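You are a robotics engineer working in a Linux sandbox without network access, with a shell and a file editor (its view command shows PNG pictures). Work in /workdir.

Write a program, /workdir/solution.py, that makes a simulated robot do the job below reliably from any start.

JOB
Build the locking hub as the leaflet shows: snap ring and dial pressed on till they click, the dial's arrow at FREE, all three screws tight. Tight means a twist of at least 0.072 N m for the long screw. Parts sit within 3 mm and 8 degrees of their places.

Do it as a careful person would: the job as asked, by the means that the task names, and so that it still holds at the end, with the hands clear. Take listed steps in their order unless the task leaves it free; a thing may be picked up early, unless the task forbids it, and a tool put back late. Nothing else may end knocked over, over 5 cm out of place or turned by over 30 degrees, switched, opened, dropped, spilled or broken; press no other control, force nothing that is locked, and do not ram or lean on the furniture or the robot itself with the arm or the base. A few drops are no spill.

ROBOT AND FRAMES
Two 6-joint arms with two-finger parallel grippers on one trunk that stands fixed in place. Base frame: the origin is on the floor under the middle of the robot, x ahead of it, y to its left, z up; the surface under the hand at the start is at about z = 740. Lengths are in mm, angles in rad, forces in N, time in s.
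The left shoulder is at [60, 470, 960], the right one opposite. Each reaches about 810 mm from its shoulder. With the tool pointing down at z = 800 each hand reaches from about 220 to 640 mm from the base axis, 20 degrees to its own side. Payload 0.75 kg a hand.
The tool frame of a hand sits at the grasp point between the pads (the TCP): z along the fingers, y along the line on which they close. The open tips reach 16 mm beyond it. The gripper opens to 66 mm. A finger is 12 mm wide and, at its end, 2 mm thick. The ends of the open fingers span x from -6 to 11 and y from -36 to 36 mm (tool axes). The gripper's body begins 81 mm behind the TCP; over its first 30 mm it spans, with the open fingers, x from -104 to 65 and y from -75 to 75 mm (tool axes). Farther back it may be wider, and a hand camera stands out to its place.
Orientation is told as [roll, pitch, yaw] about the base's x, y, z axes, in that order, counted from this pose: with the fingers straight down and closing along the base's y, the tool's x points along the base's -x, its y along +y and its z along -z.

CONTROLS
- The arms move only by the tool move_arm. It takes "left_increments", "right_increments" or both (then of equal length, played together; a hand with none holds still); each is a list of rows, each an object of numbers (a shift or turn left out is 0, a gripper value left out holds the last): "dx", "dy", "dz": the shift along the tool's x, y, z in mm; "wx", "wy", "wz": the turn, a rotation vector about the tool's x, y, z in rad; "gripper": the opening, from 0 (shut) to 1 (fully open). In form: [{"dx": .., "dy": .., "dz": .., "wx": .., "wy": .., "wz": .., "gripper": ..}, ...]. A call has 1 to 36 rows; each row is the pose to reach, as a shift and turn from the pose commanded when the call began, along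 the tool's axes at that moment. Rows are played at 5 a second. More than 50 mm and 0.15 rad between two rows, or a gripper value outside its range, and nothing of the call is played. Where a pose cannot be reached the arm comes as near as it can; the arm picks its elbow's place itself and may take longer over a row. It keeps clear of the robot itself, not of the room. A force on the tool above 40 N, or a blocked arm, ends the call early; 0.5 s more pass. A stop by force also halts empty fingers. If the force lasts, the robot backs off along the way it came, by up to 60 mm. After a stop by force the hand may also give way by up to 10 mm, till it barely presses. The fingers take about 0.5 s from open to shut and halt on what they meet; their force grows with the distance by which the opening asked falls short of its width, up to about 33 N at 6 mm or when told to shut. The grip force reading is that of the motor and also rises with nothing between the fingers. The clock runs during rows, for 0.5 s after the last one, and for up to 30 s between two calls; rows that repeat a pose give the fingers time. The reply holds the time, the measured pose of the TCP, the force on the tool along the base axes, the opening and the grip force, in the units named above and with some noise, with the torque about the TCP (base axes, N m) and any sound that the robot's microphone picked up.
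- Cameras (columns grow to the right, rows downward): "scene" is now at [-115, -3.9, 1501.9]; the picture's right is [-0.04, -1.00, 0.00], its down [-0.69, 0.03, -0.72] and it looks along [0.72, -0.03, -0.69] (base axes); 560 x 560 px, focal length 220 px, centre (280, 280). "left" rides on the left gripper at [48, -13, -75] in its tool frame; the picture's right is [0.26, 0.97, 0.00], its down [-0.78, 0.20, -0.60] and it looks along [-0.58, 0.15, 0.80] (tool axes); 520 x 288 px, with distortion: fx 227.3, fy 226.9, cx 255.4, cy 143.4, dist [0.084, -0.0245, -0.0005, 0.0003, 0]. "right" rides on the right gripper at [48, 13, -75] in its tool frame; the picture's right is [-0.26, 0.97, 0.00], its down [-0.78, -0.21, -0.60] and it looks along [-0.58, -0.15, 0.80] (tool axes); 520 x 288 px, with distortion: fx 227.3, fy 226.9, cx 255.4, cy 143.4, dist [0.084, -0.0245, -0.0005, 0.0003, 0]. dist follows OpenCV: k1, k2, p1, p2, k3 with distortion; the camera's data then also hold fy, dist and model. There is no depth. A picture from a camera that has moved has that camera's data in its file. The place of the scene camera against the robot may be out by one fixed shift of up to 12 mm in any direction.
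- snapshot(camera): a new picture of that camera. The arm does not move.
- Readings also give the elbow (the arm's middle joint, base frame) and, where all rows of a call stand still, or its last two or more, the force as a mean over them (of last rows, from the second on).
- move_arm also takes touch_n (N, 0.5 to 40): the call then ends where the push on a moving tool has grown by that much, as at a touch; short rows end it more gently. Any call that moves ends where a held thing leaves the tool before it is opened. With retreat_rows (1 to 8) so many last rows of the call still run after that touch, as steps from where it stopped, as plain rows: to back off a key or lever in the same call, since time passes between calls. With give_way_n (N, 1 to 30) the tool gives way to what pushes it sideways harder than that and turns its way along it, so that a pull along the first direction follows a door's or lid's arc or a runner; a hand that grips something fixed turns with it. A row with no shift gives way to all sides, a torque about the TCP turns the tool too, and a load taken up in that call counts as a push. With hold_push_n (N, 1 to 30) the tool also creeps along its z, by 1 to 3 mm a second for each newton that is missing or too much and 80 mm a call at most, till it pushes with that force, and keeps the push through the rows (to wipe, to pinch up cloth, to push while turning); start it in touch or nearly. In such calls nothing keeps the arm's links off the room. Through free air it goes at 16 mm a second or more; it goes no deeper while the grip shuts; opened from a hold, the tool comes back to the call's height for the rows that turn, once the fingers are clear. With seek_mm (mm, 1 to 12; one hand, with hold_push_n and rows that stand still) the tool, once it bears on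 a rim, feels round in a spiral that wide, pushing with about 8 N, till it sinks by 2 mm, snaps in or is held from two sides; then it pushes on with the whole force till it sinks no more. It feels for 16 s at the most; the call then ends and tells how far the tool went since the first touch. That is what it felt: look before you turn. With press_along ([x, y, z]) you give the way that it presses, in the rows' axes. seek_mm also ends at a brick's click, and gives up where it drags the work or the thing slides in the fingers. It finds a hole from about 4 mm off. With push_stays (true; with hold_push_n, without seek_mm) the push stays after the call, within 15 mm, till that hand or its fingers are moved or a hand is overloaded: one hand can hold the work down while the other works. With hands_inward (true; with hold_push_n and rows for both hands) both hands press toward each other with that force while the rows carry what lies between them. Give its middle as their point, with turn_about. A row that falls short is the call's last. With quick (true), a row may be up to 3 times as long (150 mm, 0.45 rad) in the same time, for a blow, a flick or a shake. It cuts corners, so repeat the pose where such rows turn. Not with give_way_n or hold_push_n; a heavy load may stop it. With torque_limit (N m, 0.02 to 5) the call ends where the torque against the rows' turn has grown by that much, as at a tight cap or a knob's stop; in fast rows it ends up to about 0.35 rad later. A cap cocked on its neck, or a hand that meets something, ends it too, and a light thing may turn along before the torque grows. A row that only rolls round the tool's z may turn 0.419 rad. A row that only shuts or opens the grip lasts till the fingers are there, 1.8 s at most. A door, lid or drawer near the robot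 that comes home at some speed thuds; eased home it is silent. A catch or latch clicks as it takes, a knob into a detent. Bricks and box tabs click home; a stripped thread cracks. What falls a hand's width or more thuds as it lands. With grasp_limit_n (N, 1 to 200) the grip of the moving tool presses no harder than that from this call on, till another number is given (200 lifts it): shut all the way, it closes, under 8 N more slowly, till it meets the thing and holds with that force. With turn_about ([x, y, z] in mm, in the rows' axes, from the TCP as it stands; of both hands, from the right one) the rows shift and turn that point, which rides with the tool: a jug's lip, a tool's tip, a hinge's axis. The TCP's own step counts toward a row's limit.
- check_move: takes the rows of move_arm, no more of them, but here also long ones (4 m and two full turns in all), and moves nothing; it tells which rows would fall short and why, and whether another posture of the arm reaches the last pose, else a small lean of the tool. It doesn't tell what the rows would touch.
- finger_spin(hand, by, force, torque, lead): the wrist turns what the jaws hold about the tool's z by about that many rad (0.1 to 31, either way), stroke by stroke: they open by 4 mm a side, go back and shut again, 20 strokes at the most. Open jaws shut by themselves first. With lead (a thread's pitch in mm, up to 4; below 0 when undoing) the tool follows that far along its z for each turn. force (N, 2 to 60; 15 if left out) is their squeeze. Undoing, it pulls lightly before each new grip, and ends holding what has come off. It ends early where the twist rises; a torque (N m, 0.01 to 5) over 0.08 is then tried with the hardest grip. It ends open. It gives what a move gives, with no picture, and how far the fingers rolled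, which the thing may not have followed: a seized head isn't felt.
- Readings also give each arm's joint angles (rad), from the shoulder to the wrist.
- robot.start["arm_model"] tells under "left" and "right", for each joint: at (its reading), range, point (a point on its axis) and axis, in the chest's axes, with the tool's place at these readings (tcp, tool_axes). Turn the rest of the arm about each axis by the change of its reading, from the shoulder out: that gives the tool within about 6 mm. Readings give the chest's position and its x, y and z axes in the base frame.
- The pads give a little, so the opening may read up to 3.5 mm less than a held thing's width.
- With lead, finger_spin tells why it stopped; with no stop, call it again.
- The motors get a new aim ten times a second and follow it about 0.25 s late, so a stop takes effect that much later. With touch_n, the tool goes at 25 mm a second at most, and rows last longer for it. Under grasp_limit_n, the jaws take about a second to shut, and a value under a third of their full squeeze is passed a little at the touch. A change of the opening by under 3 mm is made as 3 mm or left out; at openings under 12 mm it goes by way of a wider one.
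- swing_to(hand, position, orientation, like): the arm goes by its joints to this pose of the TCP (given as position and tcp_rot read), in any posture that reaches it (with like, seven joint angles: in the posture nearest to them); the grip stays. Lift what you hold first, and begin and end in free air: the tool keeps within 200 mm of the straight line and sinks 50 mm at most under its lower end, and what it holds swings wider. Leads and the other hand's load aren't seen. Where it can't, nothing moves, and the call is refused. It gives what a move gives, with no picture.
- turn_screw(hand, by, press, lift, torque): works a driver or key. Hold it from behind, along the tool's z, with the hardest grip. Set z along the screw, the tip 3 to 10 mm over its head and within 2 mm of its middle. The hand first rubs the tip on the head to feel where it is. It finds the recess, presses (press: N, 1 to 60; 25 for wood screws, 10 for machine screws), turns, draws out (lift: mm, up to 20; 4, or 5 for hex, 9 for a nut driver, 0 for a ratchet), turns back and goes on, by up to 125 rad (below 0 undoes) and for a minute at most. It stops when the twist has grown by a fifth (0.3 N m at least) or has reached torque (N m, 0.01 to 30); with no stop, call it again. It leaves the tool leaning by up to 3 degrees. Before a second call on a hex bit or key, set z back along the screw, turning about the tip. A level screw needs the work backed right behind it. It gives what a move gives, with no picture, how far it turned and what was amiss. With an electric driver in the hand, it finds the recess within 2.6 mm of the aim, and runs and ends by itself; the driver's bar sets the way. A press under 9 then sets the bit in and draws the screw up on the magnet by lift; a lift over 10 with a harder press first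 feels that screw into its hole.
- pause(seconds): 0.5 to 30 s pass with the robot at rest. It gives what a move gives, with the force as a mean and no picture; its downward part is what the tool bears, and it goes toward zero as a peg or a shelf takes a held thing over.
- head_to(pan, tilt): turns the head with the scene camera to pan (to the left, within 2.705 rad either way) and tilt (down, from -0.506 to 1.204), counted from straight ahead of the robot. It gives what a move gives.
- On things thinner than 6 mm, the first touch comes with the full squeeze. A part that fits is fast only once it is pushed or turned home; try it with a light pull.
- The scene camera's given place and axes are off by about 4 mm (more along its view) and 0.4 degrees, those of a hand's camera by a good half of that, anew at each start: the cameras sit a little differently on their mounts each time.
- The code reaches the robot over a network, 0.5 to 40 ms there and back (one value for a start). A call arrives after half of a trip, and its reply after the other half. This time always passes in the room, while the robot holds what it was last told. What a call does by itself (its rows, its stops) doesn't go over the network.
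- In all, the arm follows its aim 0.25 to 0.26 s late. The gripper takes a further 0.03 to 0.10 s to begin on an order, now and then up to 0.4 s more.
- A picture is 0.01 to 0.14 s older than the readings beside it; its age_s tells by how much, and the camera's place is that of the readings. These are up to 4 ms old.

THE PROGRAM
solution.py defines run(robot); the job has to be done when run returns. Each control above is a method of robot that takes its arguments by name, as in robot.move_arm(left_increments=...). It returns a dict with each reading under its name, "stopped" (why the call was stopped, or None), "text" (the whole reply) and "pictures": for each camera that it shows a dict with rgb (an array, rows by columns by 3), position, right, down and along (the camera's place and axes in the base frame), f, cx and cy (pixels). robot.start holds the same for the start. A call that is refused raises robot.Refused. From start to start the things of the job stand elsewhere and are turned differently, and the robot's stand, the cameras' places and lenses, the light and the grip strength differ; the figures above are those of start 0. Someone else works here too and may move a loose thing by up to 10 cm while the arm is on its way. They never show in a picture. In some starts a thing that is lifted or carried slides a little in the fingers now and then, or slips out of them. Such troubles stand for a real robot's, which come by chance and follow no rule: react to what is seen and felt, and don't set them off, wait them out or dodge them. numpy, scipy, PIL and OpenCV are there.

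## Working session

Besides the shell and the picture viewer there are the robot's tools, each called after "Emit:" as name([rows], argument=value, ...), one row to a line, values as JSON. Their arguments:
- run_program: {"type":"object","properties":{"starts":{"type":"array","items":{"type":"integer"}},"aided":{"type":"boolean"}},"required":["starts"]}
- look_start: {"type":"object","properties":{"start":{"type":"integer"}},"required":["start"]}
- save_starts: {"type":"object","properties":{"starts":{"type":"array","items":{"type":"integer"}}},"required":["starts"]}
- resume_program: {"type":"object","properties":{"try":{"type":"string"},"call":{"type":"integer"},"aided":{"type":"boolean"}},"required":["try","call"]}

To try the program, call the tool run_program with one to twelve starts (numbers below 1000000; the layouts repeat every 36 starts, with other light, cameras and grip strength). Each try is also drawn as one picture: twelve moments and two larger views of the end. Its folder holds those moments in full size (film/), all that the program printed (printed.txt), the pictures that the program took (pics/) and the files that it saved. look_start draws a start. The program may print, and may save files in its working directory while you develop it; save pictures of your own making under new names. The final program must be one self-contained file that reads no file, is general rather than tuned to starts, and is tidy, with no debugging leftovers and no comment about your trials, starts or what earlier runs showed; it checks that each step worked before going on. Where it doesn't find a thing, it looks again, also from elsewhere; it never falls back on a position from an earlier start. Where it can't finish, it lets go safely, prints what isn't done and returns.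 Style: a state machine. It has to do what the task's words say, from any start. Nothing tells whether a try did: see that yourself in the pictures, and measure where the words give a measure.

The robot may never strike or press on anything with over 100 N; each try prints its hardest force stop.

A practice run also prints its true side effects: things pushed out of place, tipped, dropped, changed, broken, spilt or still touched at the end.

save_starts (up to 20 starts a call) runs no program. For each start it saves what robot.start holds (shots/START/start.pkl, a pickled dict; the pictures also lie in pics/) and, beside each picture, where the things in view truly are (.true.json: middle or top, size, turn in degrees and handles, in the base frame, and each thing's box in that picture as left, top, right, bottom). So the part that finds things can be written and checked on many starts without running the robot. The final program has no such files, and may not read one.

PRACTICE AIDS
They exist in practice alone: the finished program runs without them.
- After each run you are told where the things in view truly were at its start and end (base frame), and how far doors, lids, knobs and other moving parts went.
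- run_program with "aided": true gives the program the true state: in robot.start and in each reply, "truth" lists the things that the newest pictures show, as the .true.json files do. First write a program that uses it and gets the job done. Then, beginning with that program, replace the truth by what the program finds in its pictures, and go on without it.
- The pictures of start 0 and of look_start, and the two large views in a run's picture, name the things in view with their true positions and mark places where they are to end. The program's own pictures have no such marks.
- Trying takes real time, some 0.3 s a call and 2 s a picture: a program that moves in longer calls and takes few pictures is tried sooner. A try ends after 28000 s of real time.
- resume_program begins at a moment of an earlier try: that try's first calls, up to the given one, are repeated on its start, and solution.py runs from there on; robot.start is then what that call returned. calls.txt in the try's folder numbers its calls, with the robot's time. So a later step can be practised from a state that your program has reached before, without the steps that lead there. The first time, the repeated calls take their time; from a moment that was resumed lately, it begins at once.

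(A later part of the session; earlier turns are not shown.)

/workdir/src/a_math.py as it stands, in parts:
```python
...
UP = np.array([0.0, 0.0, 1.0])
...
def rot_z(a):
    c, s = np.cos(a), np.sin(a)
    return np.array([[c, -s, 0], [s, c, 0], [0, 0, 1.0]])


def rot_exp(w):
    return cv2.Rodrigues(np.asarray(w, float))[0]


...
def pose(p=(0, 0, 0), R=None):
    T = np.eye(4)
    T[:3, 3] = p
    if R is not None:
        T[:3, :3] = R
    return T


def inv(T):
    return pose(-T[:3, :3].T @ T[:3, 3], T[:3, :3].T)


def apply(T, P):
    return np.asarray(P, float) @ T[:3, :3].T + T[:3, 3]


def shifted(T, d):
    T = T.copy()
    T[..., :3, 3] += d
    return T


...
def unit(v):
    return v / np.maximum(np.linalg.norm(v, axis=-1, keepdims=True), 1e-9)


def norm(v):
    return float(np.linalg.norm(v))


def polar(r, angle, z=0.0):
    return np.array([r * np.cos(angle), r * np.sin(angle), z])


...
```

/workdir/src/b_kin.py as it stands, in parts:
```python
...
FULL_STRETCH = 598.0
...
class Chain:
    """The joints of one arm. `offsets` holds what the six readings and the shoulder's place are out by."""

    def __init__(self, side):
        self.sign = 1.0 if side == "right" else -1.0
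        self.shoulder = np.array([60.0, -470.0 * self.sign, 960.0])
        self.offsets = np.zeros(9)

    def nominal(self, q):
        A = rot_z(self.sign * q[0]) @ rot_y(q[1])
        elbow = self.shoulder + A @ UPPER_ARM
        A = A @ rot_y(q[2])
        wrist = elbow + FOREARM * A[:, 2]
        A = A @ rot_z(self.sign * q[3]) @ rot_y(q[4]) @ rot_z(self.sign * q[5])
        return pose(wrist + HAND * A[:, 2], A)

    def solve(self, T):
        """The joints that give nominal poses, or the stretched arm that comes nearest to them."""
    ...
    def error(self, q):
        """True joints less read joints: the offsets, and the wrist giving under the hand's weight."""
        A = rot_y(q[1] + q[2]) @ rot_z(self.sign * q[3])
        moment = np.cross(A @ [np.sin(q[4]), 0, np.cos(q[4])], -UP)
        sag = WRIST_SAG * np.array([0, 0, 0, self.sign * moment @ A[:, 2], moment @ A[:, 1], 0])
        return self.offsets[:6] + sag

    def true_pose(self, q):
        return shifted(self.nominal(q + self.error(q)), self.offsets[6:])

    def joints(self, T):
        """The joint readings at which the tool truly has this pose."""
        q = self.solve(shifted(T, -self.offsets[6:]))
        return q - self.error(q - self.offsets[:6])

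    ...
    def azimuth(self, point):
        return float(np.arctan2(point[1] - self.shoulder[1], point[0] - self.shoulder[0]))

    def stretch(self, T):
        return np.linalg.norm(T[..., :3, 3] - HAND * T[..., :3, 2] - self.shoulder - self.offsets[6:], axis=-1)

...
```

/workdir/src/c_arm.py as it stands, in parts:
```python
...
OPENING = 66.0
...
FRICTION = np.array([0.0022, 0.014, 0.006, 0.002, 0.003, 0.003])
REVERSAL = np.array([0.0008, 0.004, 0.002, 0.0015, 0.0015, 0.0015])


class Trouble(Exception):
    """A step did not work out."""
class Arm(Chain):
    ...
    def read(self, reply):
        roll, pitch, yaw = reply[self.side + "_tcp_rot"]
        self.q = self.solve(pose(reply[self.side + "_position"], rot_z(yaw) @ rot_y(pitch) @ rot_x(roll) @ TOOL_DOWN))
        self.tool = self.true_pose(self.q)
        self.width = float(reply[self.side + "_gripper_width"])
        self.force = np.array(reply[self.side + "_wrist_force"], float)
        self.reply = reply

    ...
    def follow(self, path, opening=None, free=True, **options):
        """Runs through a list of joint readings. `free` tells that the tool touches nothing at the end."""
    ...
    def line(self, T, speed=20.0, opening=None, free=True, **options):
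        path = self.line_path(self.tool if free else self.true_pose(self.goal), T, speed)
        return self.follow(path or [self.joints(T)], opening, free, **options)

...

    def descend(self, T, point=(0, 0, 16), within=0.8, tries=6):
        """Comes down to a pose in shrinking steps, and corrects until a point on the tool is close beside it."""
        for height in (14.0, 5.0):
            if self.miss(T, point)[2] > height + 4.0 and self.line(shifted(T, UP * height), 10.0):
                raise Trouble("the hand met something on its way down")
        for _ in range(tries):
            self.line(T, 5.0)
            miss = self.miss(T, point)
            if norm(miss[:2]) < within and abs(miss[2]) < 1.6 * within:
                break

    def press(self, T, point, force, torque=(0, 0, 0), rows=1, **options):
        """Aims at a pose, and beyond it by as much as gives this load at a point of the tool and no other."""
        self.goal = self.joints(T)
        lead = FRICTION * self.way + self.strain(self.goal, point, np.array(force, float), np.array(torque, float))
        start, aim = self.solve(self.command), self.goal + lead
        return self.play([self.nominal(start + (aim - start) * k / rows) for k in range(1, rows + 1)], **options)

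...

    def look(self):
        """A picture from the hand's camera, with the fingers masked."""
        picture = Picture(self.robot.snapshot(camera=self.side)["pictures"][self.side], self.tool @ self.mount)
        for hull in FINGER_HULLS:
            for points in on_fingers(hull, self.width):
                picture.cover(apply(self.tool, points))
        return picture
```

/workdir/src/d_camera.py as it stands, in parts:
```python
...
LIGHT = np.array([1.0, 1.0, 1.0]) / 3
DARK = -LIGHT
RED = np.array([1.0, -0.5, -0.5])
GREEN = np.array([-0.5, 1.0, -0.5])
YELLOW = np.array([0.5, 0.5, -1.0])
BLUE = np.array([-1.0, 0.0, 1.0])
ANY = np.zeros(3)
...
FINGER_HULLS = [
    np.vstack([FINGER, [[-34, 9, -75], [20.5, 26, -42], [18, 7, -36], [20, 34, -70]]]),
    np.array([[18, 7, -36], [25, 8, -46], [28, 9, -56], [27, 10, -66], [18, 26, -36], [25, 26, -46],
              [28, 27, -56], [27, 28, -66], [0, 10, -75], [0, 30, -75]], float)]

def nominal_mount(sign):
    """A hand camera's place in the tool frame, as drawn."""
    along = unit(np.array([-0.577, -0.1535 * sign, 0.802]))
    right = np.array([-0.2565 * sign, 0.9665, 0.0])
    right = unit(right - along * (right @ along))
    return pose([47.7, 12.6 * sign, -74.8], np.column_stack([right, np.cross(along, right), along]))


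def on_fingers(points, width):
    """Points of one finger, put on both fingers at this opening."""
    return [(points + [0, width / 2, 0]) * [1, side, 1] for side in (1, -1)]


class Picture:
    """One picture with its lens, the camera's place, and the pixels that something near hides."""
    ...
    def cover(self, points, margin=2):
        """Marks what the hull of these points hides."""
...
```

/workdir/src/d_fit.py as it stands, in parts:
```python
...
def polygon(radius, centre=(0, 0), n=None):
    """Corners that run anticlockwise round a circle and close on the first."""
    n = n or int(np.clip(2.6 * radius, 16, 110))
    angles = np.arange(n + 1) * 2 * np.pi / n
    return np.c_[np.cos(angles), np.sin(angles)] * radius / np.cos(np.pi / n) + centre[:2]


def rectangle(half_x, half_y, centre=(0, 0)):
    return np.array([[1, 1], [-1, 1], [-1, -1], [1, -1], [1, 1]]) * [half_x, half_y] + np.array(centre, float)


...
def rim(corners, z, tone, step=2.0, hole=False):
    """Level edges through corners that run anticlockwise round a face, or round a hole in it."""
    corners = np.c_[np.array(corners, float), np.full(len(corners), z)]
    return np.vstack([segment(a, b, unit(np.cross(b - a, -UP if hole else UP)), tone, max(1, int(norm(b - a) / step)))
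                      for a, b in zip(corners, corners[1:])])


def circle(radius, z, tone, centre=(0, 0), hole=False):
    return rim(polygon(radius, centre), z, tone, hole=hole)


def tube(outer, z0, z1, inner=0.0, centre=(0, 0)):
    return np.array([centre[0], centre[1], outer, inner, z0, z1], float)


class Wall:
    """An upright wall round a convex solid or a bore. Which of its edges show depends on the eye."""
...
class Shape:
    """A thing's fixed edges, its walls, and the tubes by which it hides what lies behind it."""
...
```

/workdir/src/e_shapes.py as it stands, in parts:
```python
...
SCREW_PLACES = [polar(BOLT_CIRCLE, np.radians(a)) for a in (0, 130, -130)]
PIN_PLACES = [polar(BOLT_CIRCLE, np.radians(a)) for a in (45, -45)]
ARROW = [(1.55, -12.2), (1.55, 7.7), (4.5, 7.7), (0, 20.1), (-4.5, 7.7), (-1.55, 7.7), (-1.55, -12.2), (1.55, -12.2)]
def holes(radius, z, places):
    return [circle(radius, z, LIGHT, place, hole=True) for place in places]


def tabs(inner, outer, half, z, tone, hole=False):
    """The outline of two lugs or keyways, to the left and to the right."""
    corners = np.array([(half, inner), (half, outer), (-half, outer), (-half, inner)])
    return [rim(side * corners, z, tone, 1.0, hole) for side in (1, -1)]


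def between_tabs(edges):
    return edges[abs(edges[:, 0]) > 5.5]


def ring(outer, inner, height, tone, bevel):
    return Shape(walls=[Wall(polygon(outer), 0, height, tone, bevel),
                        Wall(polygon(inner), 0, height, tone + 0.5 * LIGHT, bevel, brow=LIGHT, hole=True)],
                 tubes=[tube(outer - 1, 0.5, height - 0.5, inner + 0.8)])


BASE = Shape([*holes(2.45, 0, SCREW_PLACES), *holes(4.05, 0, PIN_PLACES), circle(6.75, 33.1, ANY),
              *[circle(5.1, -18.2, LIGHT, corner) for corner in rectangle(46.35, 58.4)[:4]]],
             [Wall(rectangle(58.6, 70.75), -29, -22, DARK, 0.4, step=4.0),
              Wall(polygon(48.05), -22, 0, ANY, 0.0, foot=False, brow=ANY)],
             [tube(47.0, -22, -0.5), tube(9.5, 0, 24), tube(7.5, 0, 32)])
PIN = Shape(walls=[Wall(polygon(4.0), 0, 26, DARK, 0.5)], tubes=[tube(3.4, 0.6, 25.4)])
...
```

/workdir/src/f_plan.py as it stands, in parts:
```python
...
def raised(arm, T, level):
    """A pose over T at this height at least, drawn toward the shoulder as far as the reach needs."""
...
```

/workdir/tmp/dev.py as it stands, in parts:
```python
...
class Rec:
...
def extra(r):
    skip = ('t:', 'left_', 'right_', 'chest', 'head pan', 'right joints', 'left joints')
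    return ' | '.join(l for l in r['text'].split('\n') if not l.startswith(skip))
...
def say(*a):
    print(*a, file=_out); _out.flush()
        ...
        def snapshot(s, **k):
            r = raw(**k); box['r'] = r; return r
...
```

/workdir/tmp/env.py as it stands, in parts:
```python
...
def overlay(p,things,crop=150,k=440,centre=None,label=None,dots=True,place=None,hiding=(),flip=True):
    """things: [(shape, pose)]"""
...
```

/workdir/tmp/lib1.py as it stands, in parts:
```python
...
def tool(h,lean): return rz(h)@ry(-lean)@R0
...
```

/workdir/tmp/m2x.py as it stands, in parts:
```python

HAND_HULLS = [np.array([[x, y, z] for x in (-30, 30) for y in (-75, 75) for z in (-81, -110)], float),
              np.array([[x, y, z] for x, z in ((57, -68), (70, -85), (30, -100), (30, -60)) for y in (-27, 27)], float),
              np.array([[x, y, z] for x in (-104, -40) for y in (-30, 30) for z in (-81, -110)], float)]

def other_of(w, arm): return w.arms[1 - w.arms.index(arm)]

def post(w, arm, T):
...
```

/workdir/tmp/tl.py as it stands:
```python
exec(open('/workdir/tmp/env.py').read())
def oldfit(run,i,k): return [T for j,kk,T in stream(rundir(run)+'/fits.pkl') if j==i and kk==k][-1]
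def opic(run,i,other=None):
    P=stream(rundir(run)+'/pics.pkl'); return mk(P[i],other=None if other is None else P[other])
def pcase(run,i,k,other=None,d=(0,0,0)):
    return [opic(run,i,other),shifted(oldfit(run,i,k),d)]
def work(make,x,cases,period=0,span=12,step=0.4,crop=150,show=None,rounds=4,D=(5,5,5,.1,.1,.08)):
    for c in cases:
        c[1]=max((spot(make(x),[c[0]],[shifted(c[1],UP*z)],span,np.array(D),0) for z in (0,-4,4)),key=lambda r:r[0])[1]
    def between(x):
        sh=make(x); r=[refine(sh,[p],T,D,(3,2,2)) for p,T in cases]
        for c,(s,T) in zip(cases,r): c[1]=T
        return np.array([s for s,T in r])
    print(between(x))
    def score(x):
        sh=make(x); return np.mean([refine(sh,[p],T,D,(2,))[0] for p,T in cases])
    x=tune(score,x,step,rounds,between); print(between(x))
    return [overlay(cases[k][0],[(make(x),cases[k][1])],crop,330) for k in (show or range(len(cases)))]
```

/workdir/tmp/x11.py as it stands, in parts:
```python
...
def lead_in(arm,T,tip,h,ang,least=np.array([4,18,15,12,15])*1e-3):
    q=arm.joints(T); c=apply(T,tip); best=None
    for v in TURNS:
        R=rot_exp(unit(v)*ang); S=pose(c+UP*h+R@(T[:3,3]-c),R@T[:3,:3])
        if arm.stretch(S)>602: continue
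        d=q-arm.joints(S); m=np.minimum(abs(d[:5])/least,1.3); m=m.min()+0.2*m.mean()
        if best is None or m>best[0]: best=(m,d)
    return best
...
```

View /workdir/tmp/v.png

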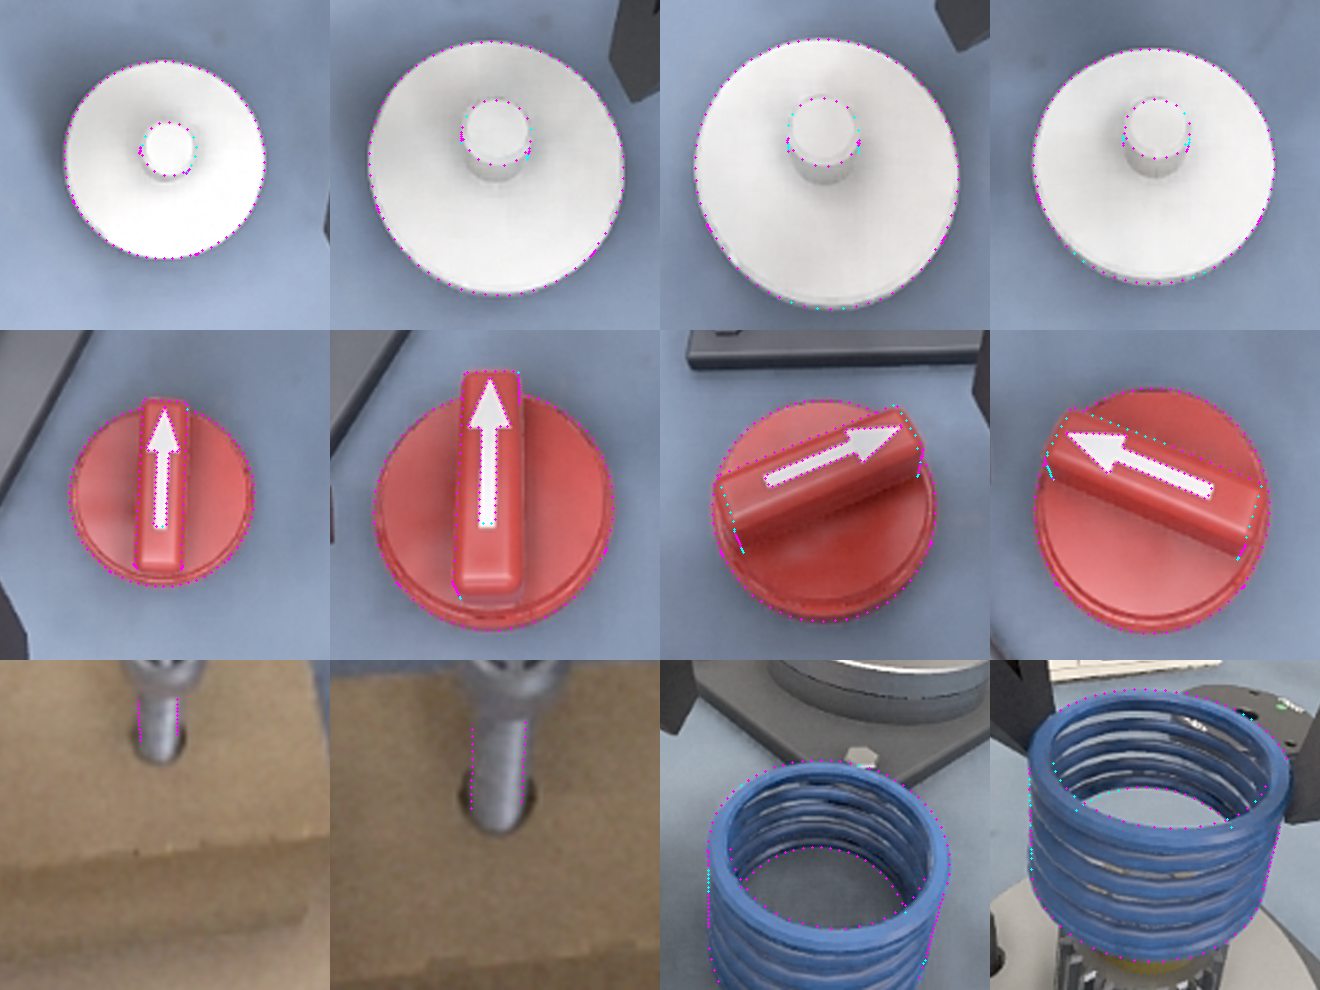

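```bash
cd /workdir
python3 - <<'EOF'
s=open('src/e_shapes.py').read()
a=s.index('PIN = '); 
s=s[:a]+'''PIN = Shape(walls=[Wall(polygon(3.95), 0, 26, DARK, 0.7)], tubes=[tube(3.3, 0.8, 25.2)])
WASHER = ring(19.0, 11.5, 4, YELLOW, 0.35)
GEAR = Shape([rim([polar(11.65, k * np.pi / 3 + np.pi / 6)[:2] for k in range(7)], 20, LIGHT, 1.5, hole=True)],
             [Wall(polygon(18.65), 0, 20, DARK, 0.5)], [tube(17.5, 0.6, 19.4, 12.5)])
SNAP_RING = ring(14.0, 8.45, 6, YELLOW, 0.3)
SPRING = Shape(walls=[Wall(polygon(24.35), 0.5, 26, BLUE, 0.0), Wall(polygon(20.4), 0.5, 26, BLUE, 0.0, hole=True)],
               tubes=[tube(23.5, 1, 25, 21.5)])
BODY = Shape([circle(44.9, 34, LIGHT), between_tabs(circle(30.1, 34, LIGHT, hole=True)), *holes(2.95, 34, SCREW_PLACES),
              *holes(3.95, 34, PIN_PLACES), *tabs(31.5, 35.05, 3.95, 34, LIGHT, hole=True)],
             [Wall(polygon(45.05), 0, 34, ANY, 0.5, top=False)], [tube(44.2, 0.6, 33.5, 30.8)])
CLUTCH = Shape(walls=[Wall(polygon(29.5), 0.8, 14, YELLOW, 0.0),
                      *[Wall(rectangle(3.6, 2.9, (0, y)), 0.8, 14, YELLOW, 0.0, step=1.5) for y in (-30.9, 30.9)]],
               tubes=[tube(28.9, 1.2, 13.6, 18), *[tube(2.8, 1.2, 13.6, centre=(0, y)) for y in (-30.5, 30.5)]])
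CAM = Shape([circle(6.7, 26, ANY)],
            [Wall(polygon(27.0), 8, 14, LIGHT), Wall(polygon(7.0), 14, 26, ANY, foot=False, top=False)],
            [tube(26.3, 8.5, 13.5), tube(6.4, 13, 25.5)])
COVER = Shape([circle(7.5, 20, ANY, hole=True), *holes(2.95, 20, SCREW_PLACES), circle(3.0, 20, GREEN, (0, 30.7)),
               circle(3.0, 20, RED, (0, -30.7))],
              [Wall(polygon(45.0), 0.6, 20, DARK, 0.05, brow=ANY)], [tube(44.2, 1.0, 19.5, 8.0)])
SCREW = Shape(walls=[Wall(polygon(4.1), 60, 64, ANY, 0.6), Wall(polygon(2.4), 0, 60, ANY, top=False)],
              tubes=[tube(3.4, 60.7, 63.3)])
DIAL = Shape([rim(ARROW, 25, LIGHT, 1.3)],
             [Wall(polygon(26.5), 1.0, 8, RED), Wall(rectangle(6.15, 21.75), 8, 25, RED, 0.4, foot=False)],
             [tube(25.7, 1.5, 7.5), *[tube(5.7, 7, 24.3, centre=(0, y)) for y in np.linspace(-15.5, 15.5, 9)]])


class Part(Thing):
    """A loose part, how it is gripped, and where it goes. Its pose is where it was last seen.

    period: the turn after which it looks the same (0 if round). span: its width between the fingers.
    aside: how far from its axis the fingers close. low: how far above its underside the fingertips end.
    avoid: how far the fingers must keep round from its lugs or keyways. mate: the shape that it is aimed by.
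    entry, free, seat: how high over the flange it meets its mate, is let go, and is at home.
    push: the most force that it is lowered with. force: the most that it is pressed home with.
    """

    def __init__(self, name, shape, radius, height, span, low, entry, free, seat, period=0.0, aside=0.0, avoid=0.0,
                 place=(0, 0), mate=BASE, squeeze=200.0, spare=7.0, push=3.0, force=8.0):
        super().__init__(shape, None)
        self.name, self.radius, self.height, self.period, self.mate = name, radius, height, period, mate
        self.span, self.low, self.aside, self.avoid, self.squeeze = span, low, aside, avoid, squeeze
        self.entry, self.free, self.seat, self.push, self.force = entry, free, seat, push, force
        self.opening = min(span + 2 * spare, OPENING)
        self.home = pose([place[0], place[1], seat])

    def hull(self, T):
        return apply(T, [polar(self.radius, a, z) for a in np.arange(12) * np.pi / 6 for z in (0, self.height)])


def list_parts():
    """The parts in the leaflet's order."""
    return [*[Part("dowel pin", PIN, 4, 26, 8, 15, 0, -8, -11, place=place, push=13.0, force=30.0) for place in PIN_PLACES],
            Part("bronze thrust washer", WASHER, 19, 4, 38, -2.5, 24, 5, 0),
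            Part("drive gear", GEAR, 19, 20, 38, 8, 33, 6, 4, period=np.pi / 3, push=6.0),
            Part("snap ring", SNAP_RING, 14, 6, 28, -0.5, 33, 27.5, 25, force=36.0),
            Part("return spring", SPRING, 24.5, 26, 49, 15, 26, 2, 0, squeeze=12.0),
            Part("hub body", BODY, 45, 34, 15, 22, 15, 5, 0, period=2 * np.pi, aside=37.2, avoid=0.45),
            Part("clutch ring", CLUTCH, 33.5, 14, 59, 7.5, 34, 28.5, 26, period=np.pi, avoid=0.45, mate=BODY),
            Part("nylon cam", CAM, 27, 26, 14, 16, 40, 34, 32, mate=CLUTCH),
            Part("hub cover", COVER, 45, 20, 37.5, 15.5, 44, 44, 34, period=2 * np.pi, aside=25.7, spare=3.0, mate=BODY),
            *[Part("long screw", SCREW, 4.5, 64, 8.5, 57, 54, 1, -6, place=place, mate=COVER) for place in SCREW_PLACES],
            Part("hub dial", DIAL, 26.5, 25, 12.5, 11, 58, 54, 54, period=2 * np.pi, mate=CAM, push=6.0, force=36.0)]
'''
open('src/e_shapes.py','w').write(s)

s=open('src/b_kin.py').read()
s=s.replace('''    """The joints of one arm. `offsets` holds what the six readings and the shoulder's place are out by."""
''','''    """The joints of one arm.

    `offsets` holds what the six readings and the shoulder's place are out by, and `trim` the small motion
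    that is still to be added where the hand is at work.
    """
''')
s=s.replace("        self.offsets = np.zeros(9)\n","        self.offsets, self.trim = np.zeros(9), np.eye(4)\n")
s=s.replace("        return shifted(self.nominal(q + self.error(q)), self.offsets[6:])","        return self.trim @ shifted(self.nominal(q + self.error(q)), self.offsets[6:])")
s=s.replace("        q = self.solve(shifted(T, -self.offsets[6:]))\n","        q = self.solve(shifted(inv(self.trim) @ T, -self.offsets[6:]))\n")
open('src/b_kin.py','w').write(s)

s=open('src/c_arm.py').read()
a=s.index('    def descend('); b=s.index('    def press(')
s=s[:a]+'''    def lead_in(self, T, point, drop):
        """A move of the joints that ends at a pose, coming down with a slight turn so that none of them sticks."""
        centre, turns = apply(T, point), [rot_exp(0.03 * unit(np.array(v) - 1.0)) for v in np.ndindex(3, 3, 3)]
        starts = np.array([pose(centre + UP * drop + R @ (T[:3, 3] - centre), R @ T[:3, :3]) for R in turns])
        moves = self.joints(T) - np.array([self.joints(S) for S in starts])
        slip = np.minimum(abs(moves[:, :5]) / STICKING, 1.3)
        overreach = np.maximum(self.stretch(starts) - FULL_STRETCH - 3.0, 0)
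        return moves[(slip.min(1) + 0.2 * slip.mean(1) - overreach).argmax()]

    def approach(self, T, point, within, short=3.0, drop=14.0):
        """Comes down toward a pose, again and again till a point of the tool stops close over its place.

        Gives the joint readings on this way as a function of the height over the pose.
        """
        q, move = self.joints(T), self.lead_in(T, point, drop)

        def way(height):
            return q - move * height / drop

        for k in range(6):
            if self.follow([way(1.1 * drop)] * 3 + [way(height) for height in np.linspace(drop, short, 6)[1:]]):
                raise Trouble("the hand met something on its way down")
            miss = self.miss(self.true_pose(self.goal), point)
            if norm(miss[:2]) < within + 0.1 * k and abs(miss[2]) < 1.0 + 0.3 * k:
                break
        say('   approach', k, miss @ rot_z(self.azimuth(T[:3, 3])))
        return way

    def sink(self, T, point, until, most):
        """Goes down over a pose till a point of the tool is `until` over its place, or `most` N move it no farther."""
        height, push = self.miss(T, point)[2], 0.0
        while height > until and push <= most:
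            if push:
                stopped = self.press(shifted(T, UP * (height - 1.0)), point, -UP * push, rows=2)
            else:
                stopped = self.line(shifted(T, UP * max(height - 6.0, until - 3.0)), 2.5, free=False)
            before, height = height, self.miss(T, point)[2]
            say('    push %.0f' % push, self.miss(T, point) @ rot_z(self.azimuth(T[:3, 3])), 'F', np.round(self.force @ rot_z(self.azimuth(T[:3, 3]))), 'w', self.width, extra(self.reply)[:80])
            if stopped:
                break
            push = max(push - 3.0, 0.0) if before - height > (0.7 if push else 2.5) else push + 3.0
        return height

    def relax(self):
        """Takes the load off the tool where it stands."""
        self.press(self.tool, PINCH, [0, 0, 0], rows=2)

    def rise(self, by):
        if self.line(raised(self, self.tool, self.tool[2, 3] + by), 6.0):
            raise Trouble("the hand did not come up freely")

'''+s[b:]
s=s.replace('''REVERSAL = np.array([0.0008, 0.004, 0.002, 0.0015, 0.0015, 0.0015])
''','''REVERSAL = np.array([0.0008, 0.004, 0.002, 0.0015, 0.0015, 0.0015])
STICKING = np.array([0.004, 0.018, 0.015, 0.012, 0.015])
PINCH = np.array([3.0, 0.0, 14.0])
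''')
s=s.replace('''    def look(self):
        """A picture from the hand's camera, with the fingers masked."""
        picture = Picture(self.robot.snapshot(camera=self.side)["pictures"][self.side], self.tool @ self.mount)
        for hull in FINGER_HULLS:
            for points in on_fingers(hull, self.width):
                picture.cover(apply(self.tool, points))
        return picture''','''    def set_trim(self, trim):
        self.trim = trim
        self.tool = self.true_pose(self.q)

    def hulls(self):
        """The corners of the fingers' pieces, and of those of the hand behind them."""
        fingers = [points for hull in FINGER_HULLS for points in on_fingers(hull, self.width)]
        return [apply(self.tool, points) for points in fingers + HAND_HULLS]

    def look(self, *others):
        """A picture from the hand's camera, with its own fingers and these other hands masked."""
        picture = Picture(self.robot.snapshot(camera=self.side)["pictures"][self.side], self.tool @ self.mount)
        for hull in self.hulls()[:-len(HAND_HULLS)] + [hull for other in others for hull in other.hulls()]:
            picture.cover(hull)
        return picture''')
open('src/c_arm.py','w').write(s)

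s=open('src/d_camera.py').read()
s=s.replace('''

def nominal_mount''','''HAND_HULLS = [np.array([[x, y, z] for x in (-30, 30) for y in (-75, 75) for z in (-81, -110)], float),
              np.array([[x, y, z] for x, z in ((57, -68), (70, -85), (30, -100), (30, -60)) for y in (-27, 27)], float),
              np.array([[x, y, z] for x in (-104, -40) for y in (-30, 30) for z in (-81, -110)], float)]


def nominal_mount''',1)
open('src/d_camera.py','w').write(s)
EOF
grep -n "HAND_HULLS" -B3 src/d_camera.py | head
```

```text
15-    np.vstack([FINGER, [[-34, 9, -75], [20.5, 26, -42], [18, 7, -36], [20, 34, -70]]]),
16-    np.array([[18, 7, -36], [25, 8, -46], [28, 9, -56], [27, 10, -66], [18, 26, -36], [25, 26, -46],
17-              [28, 27, -56], [27, 28, -66], [0, 10, -75], [0, 30, -75]], float)]
18:HAND_HULLS = [np.array([[x, y, z] for x in (-30, 30) for y in (-75, 75) for z in (-81, -110)], float),
```

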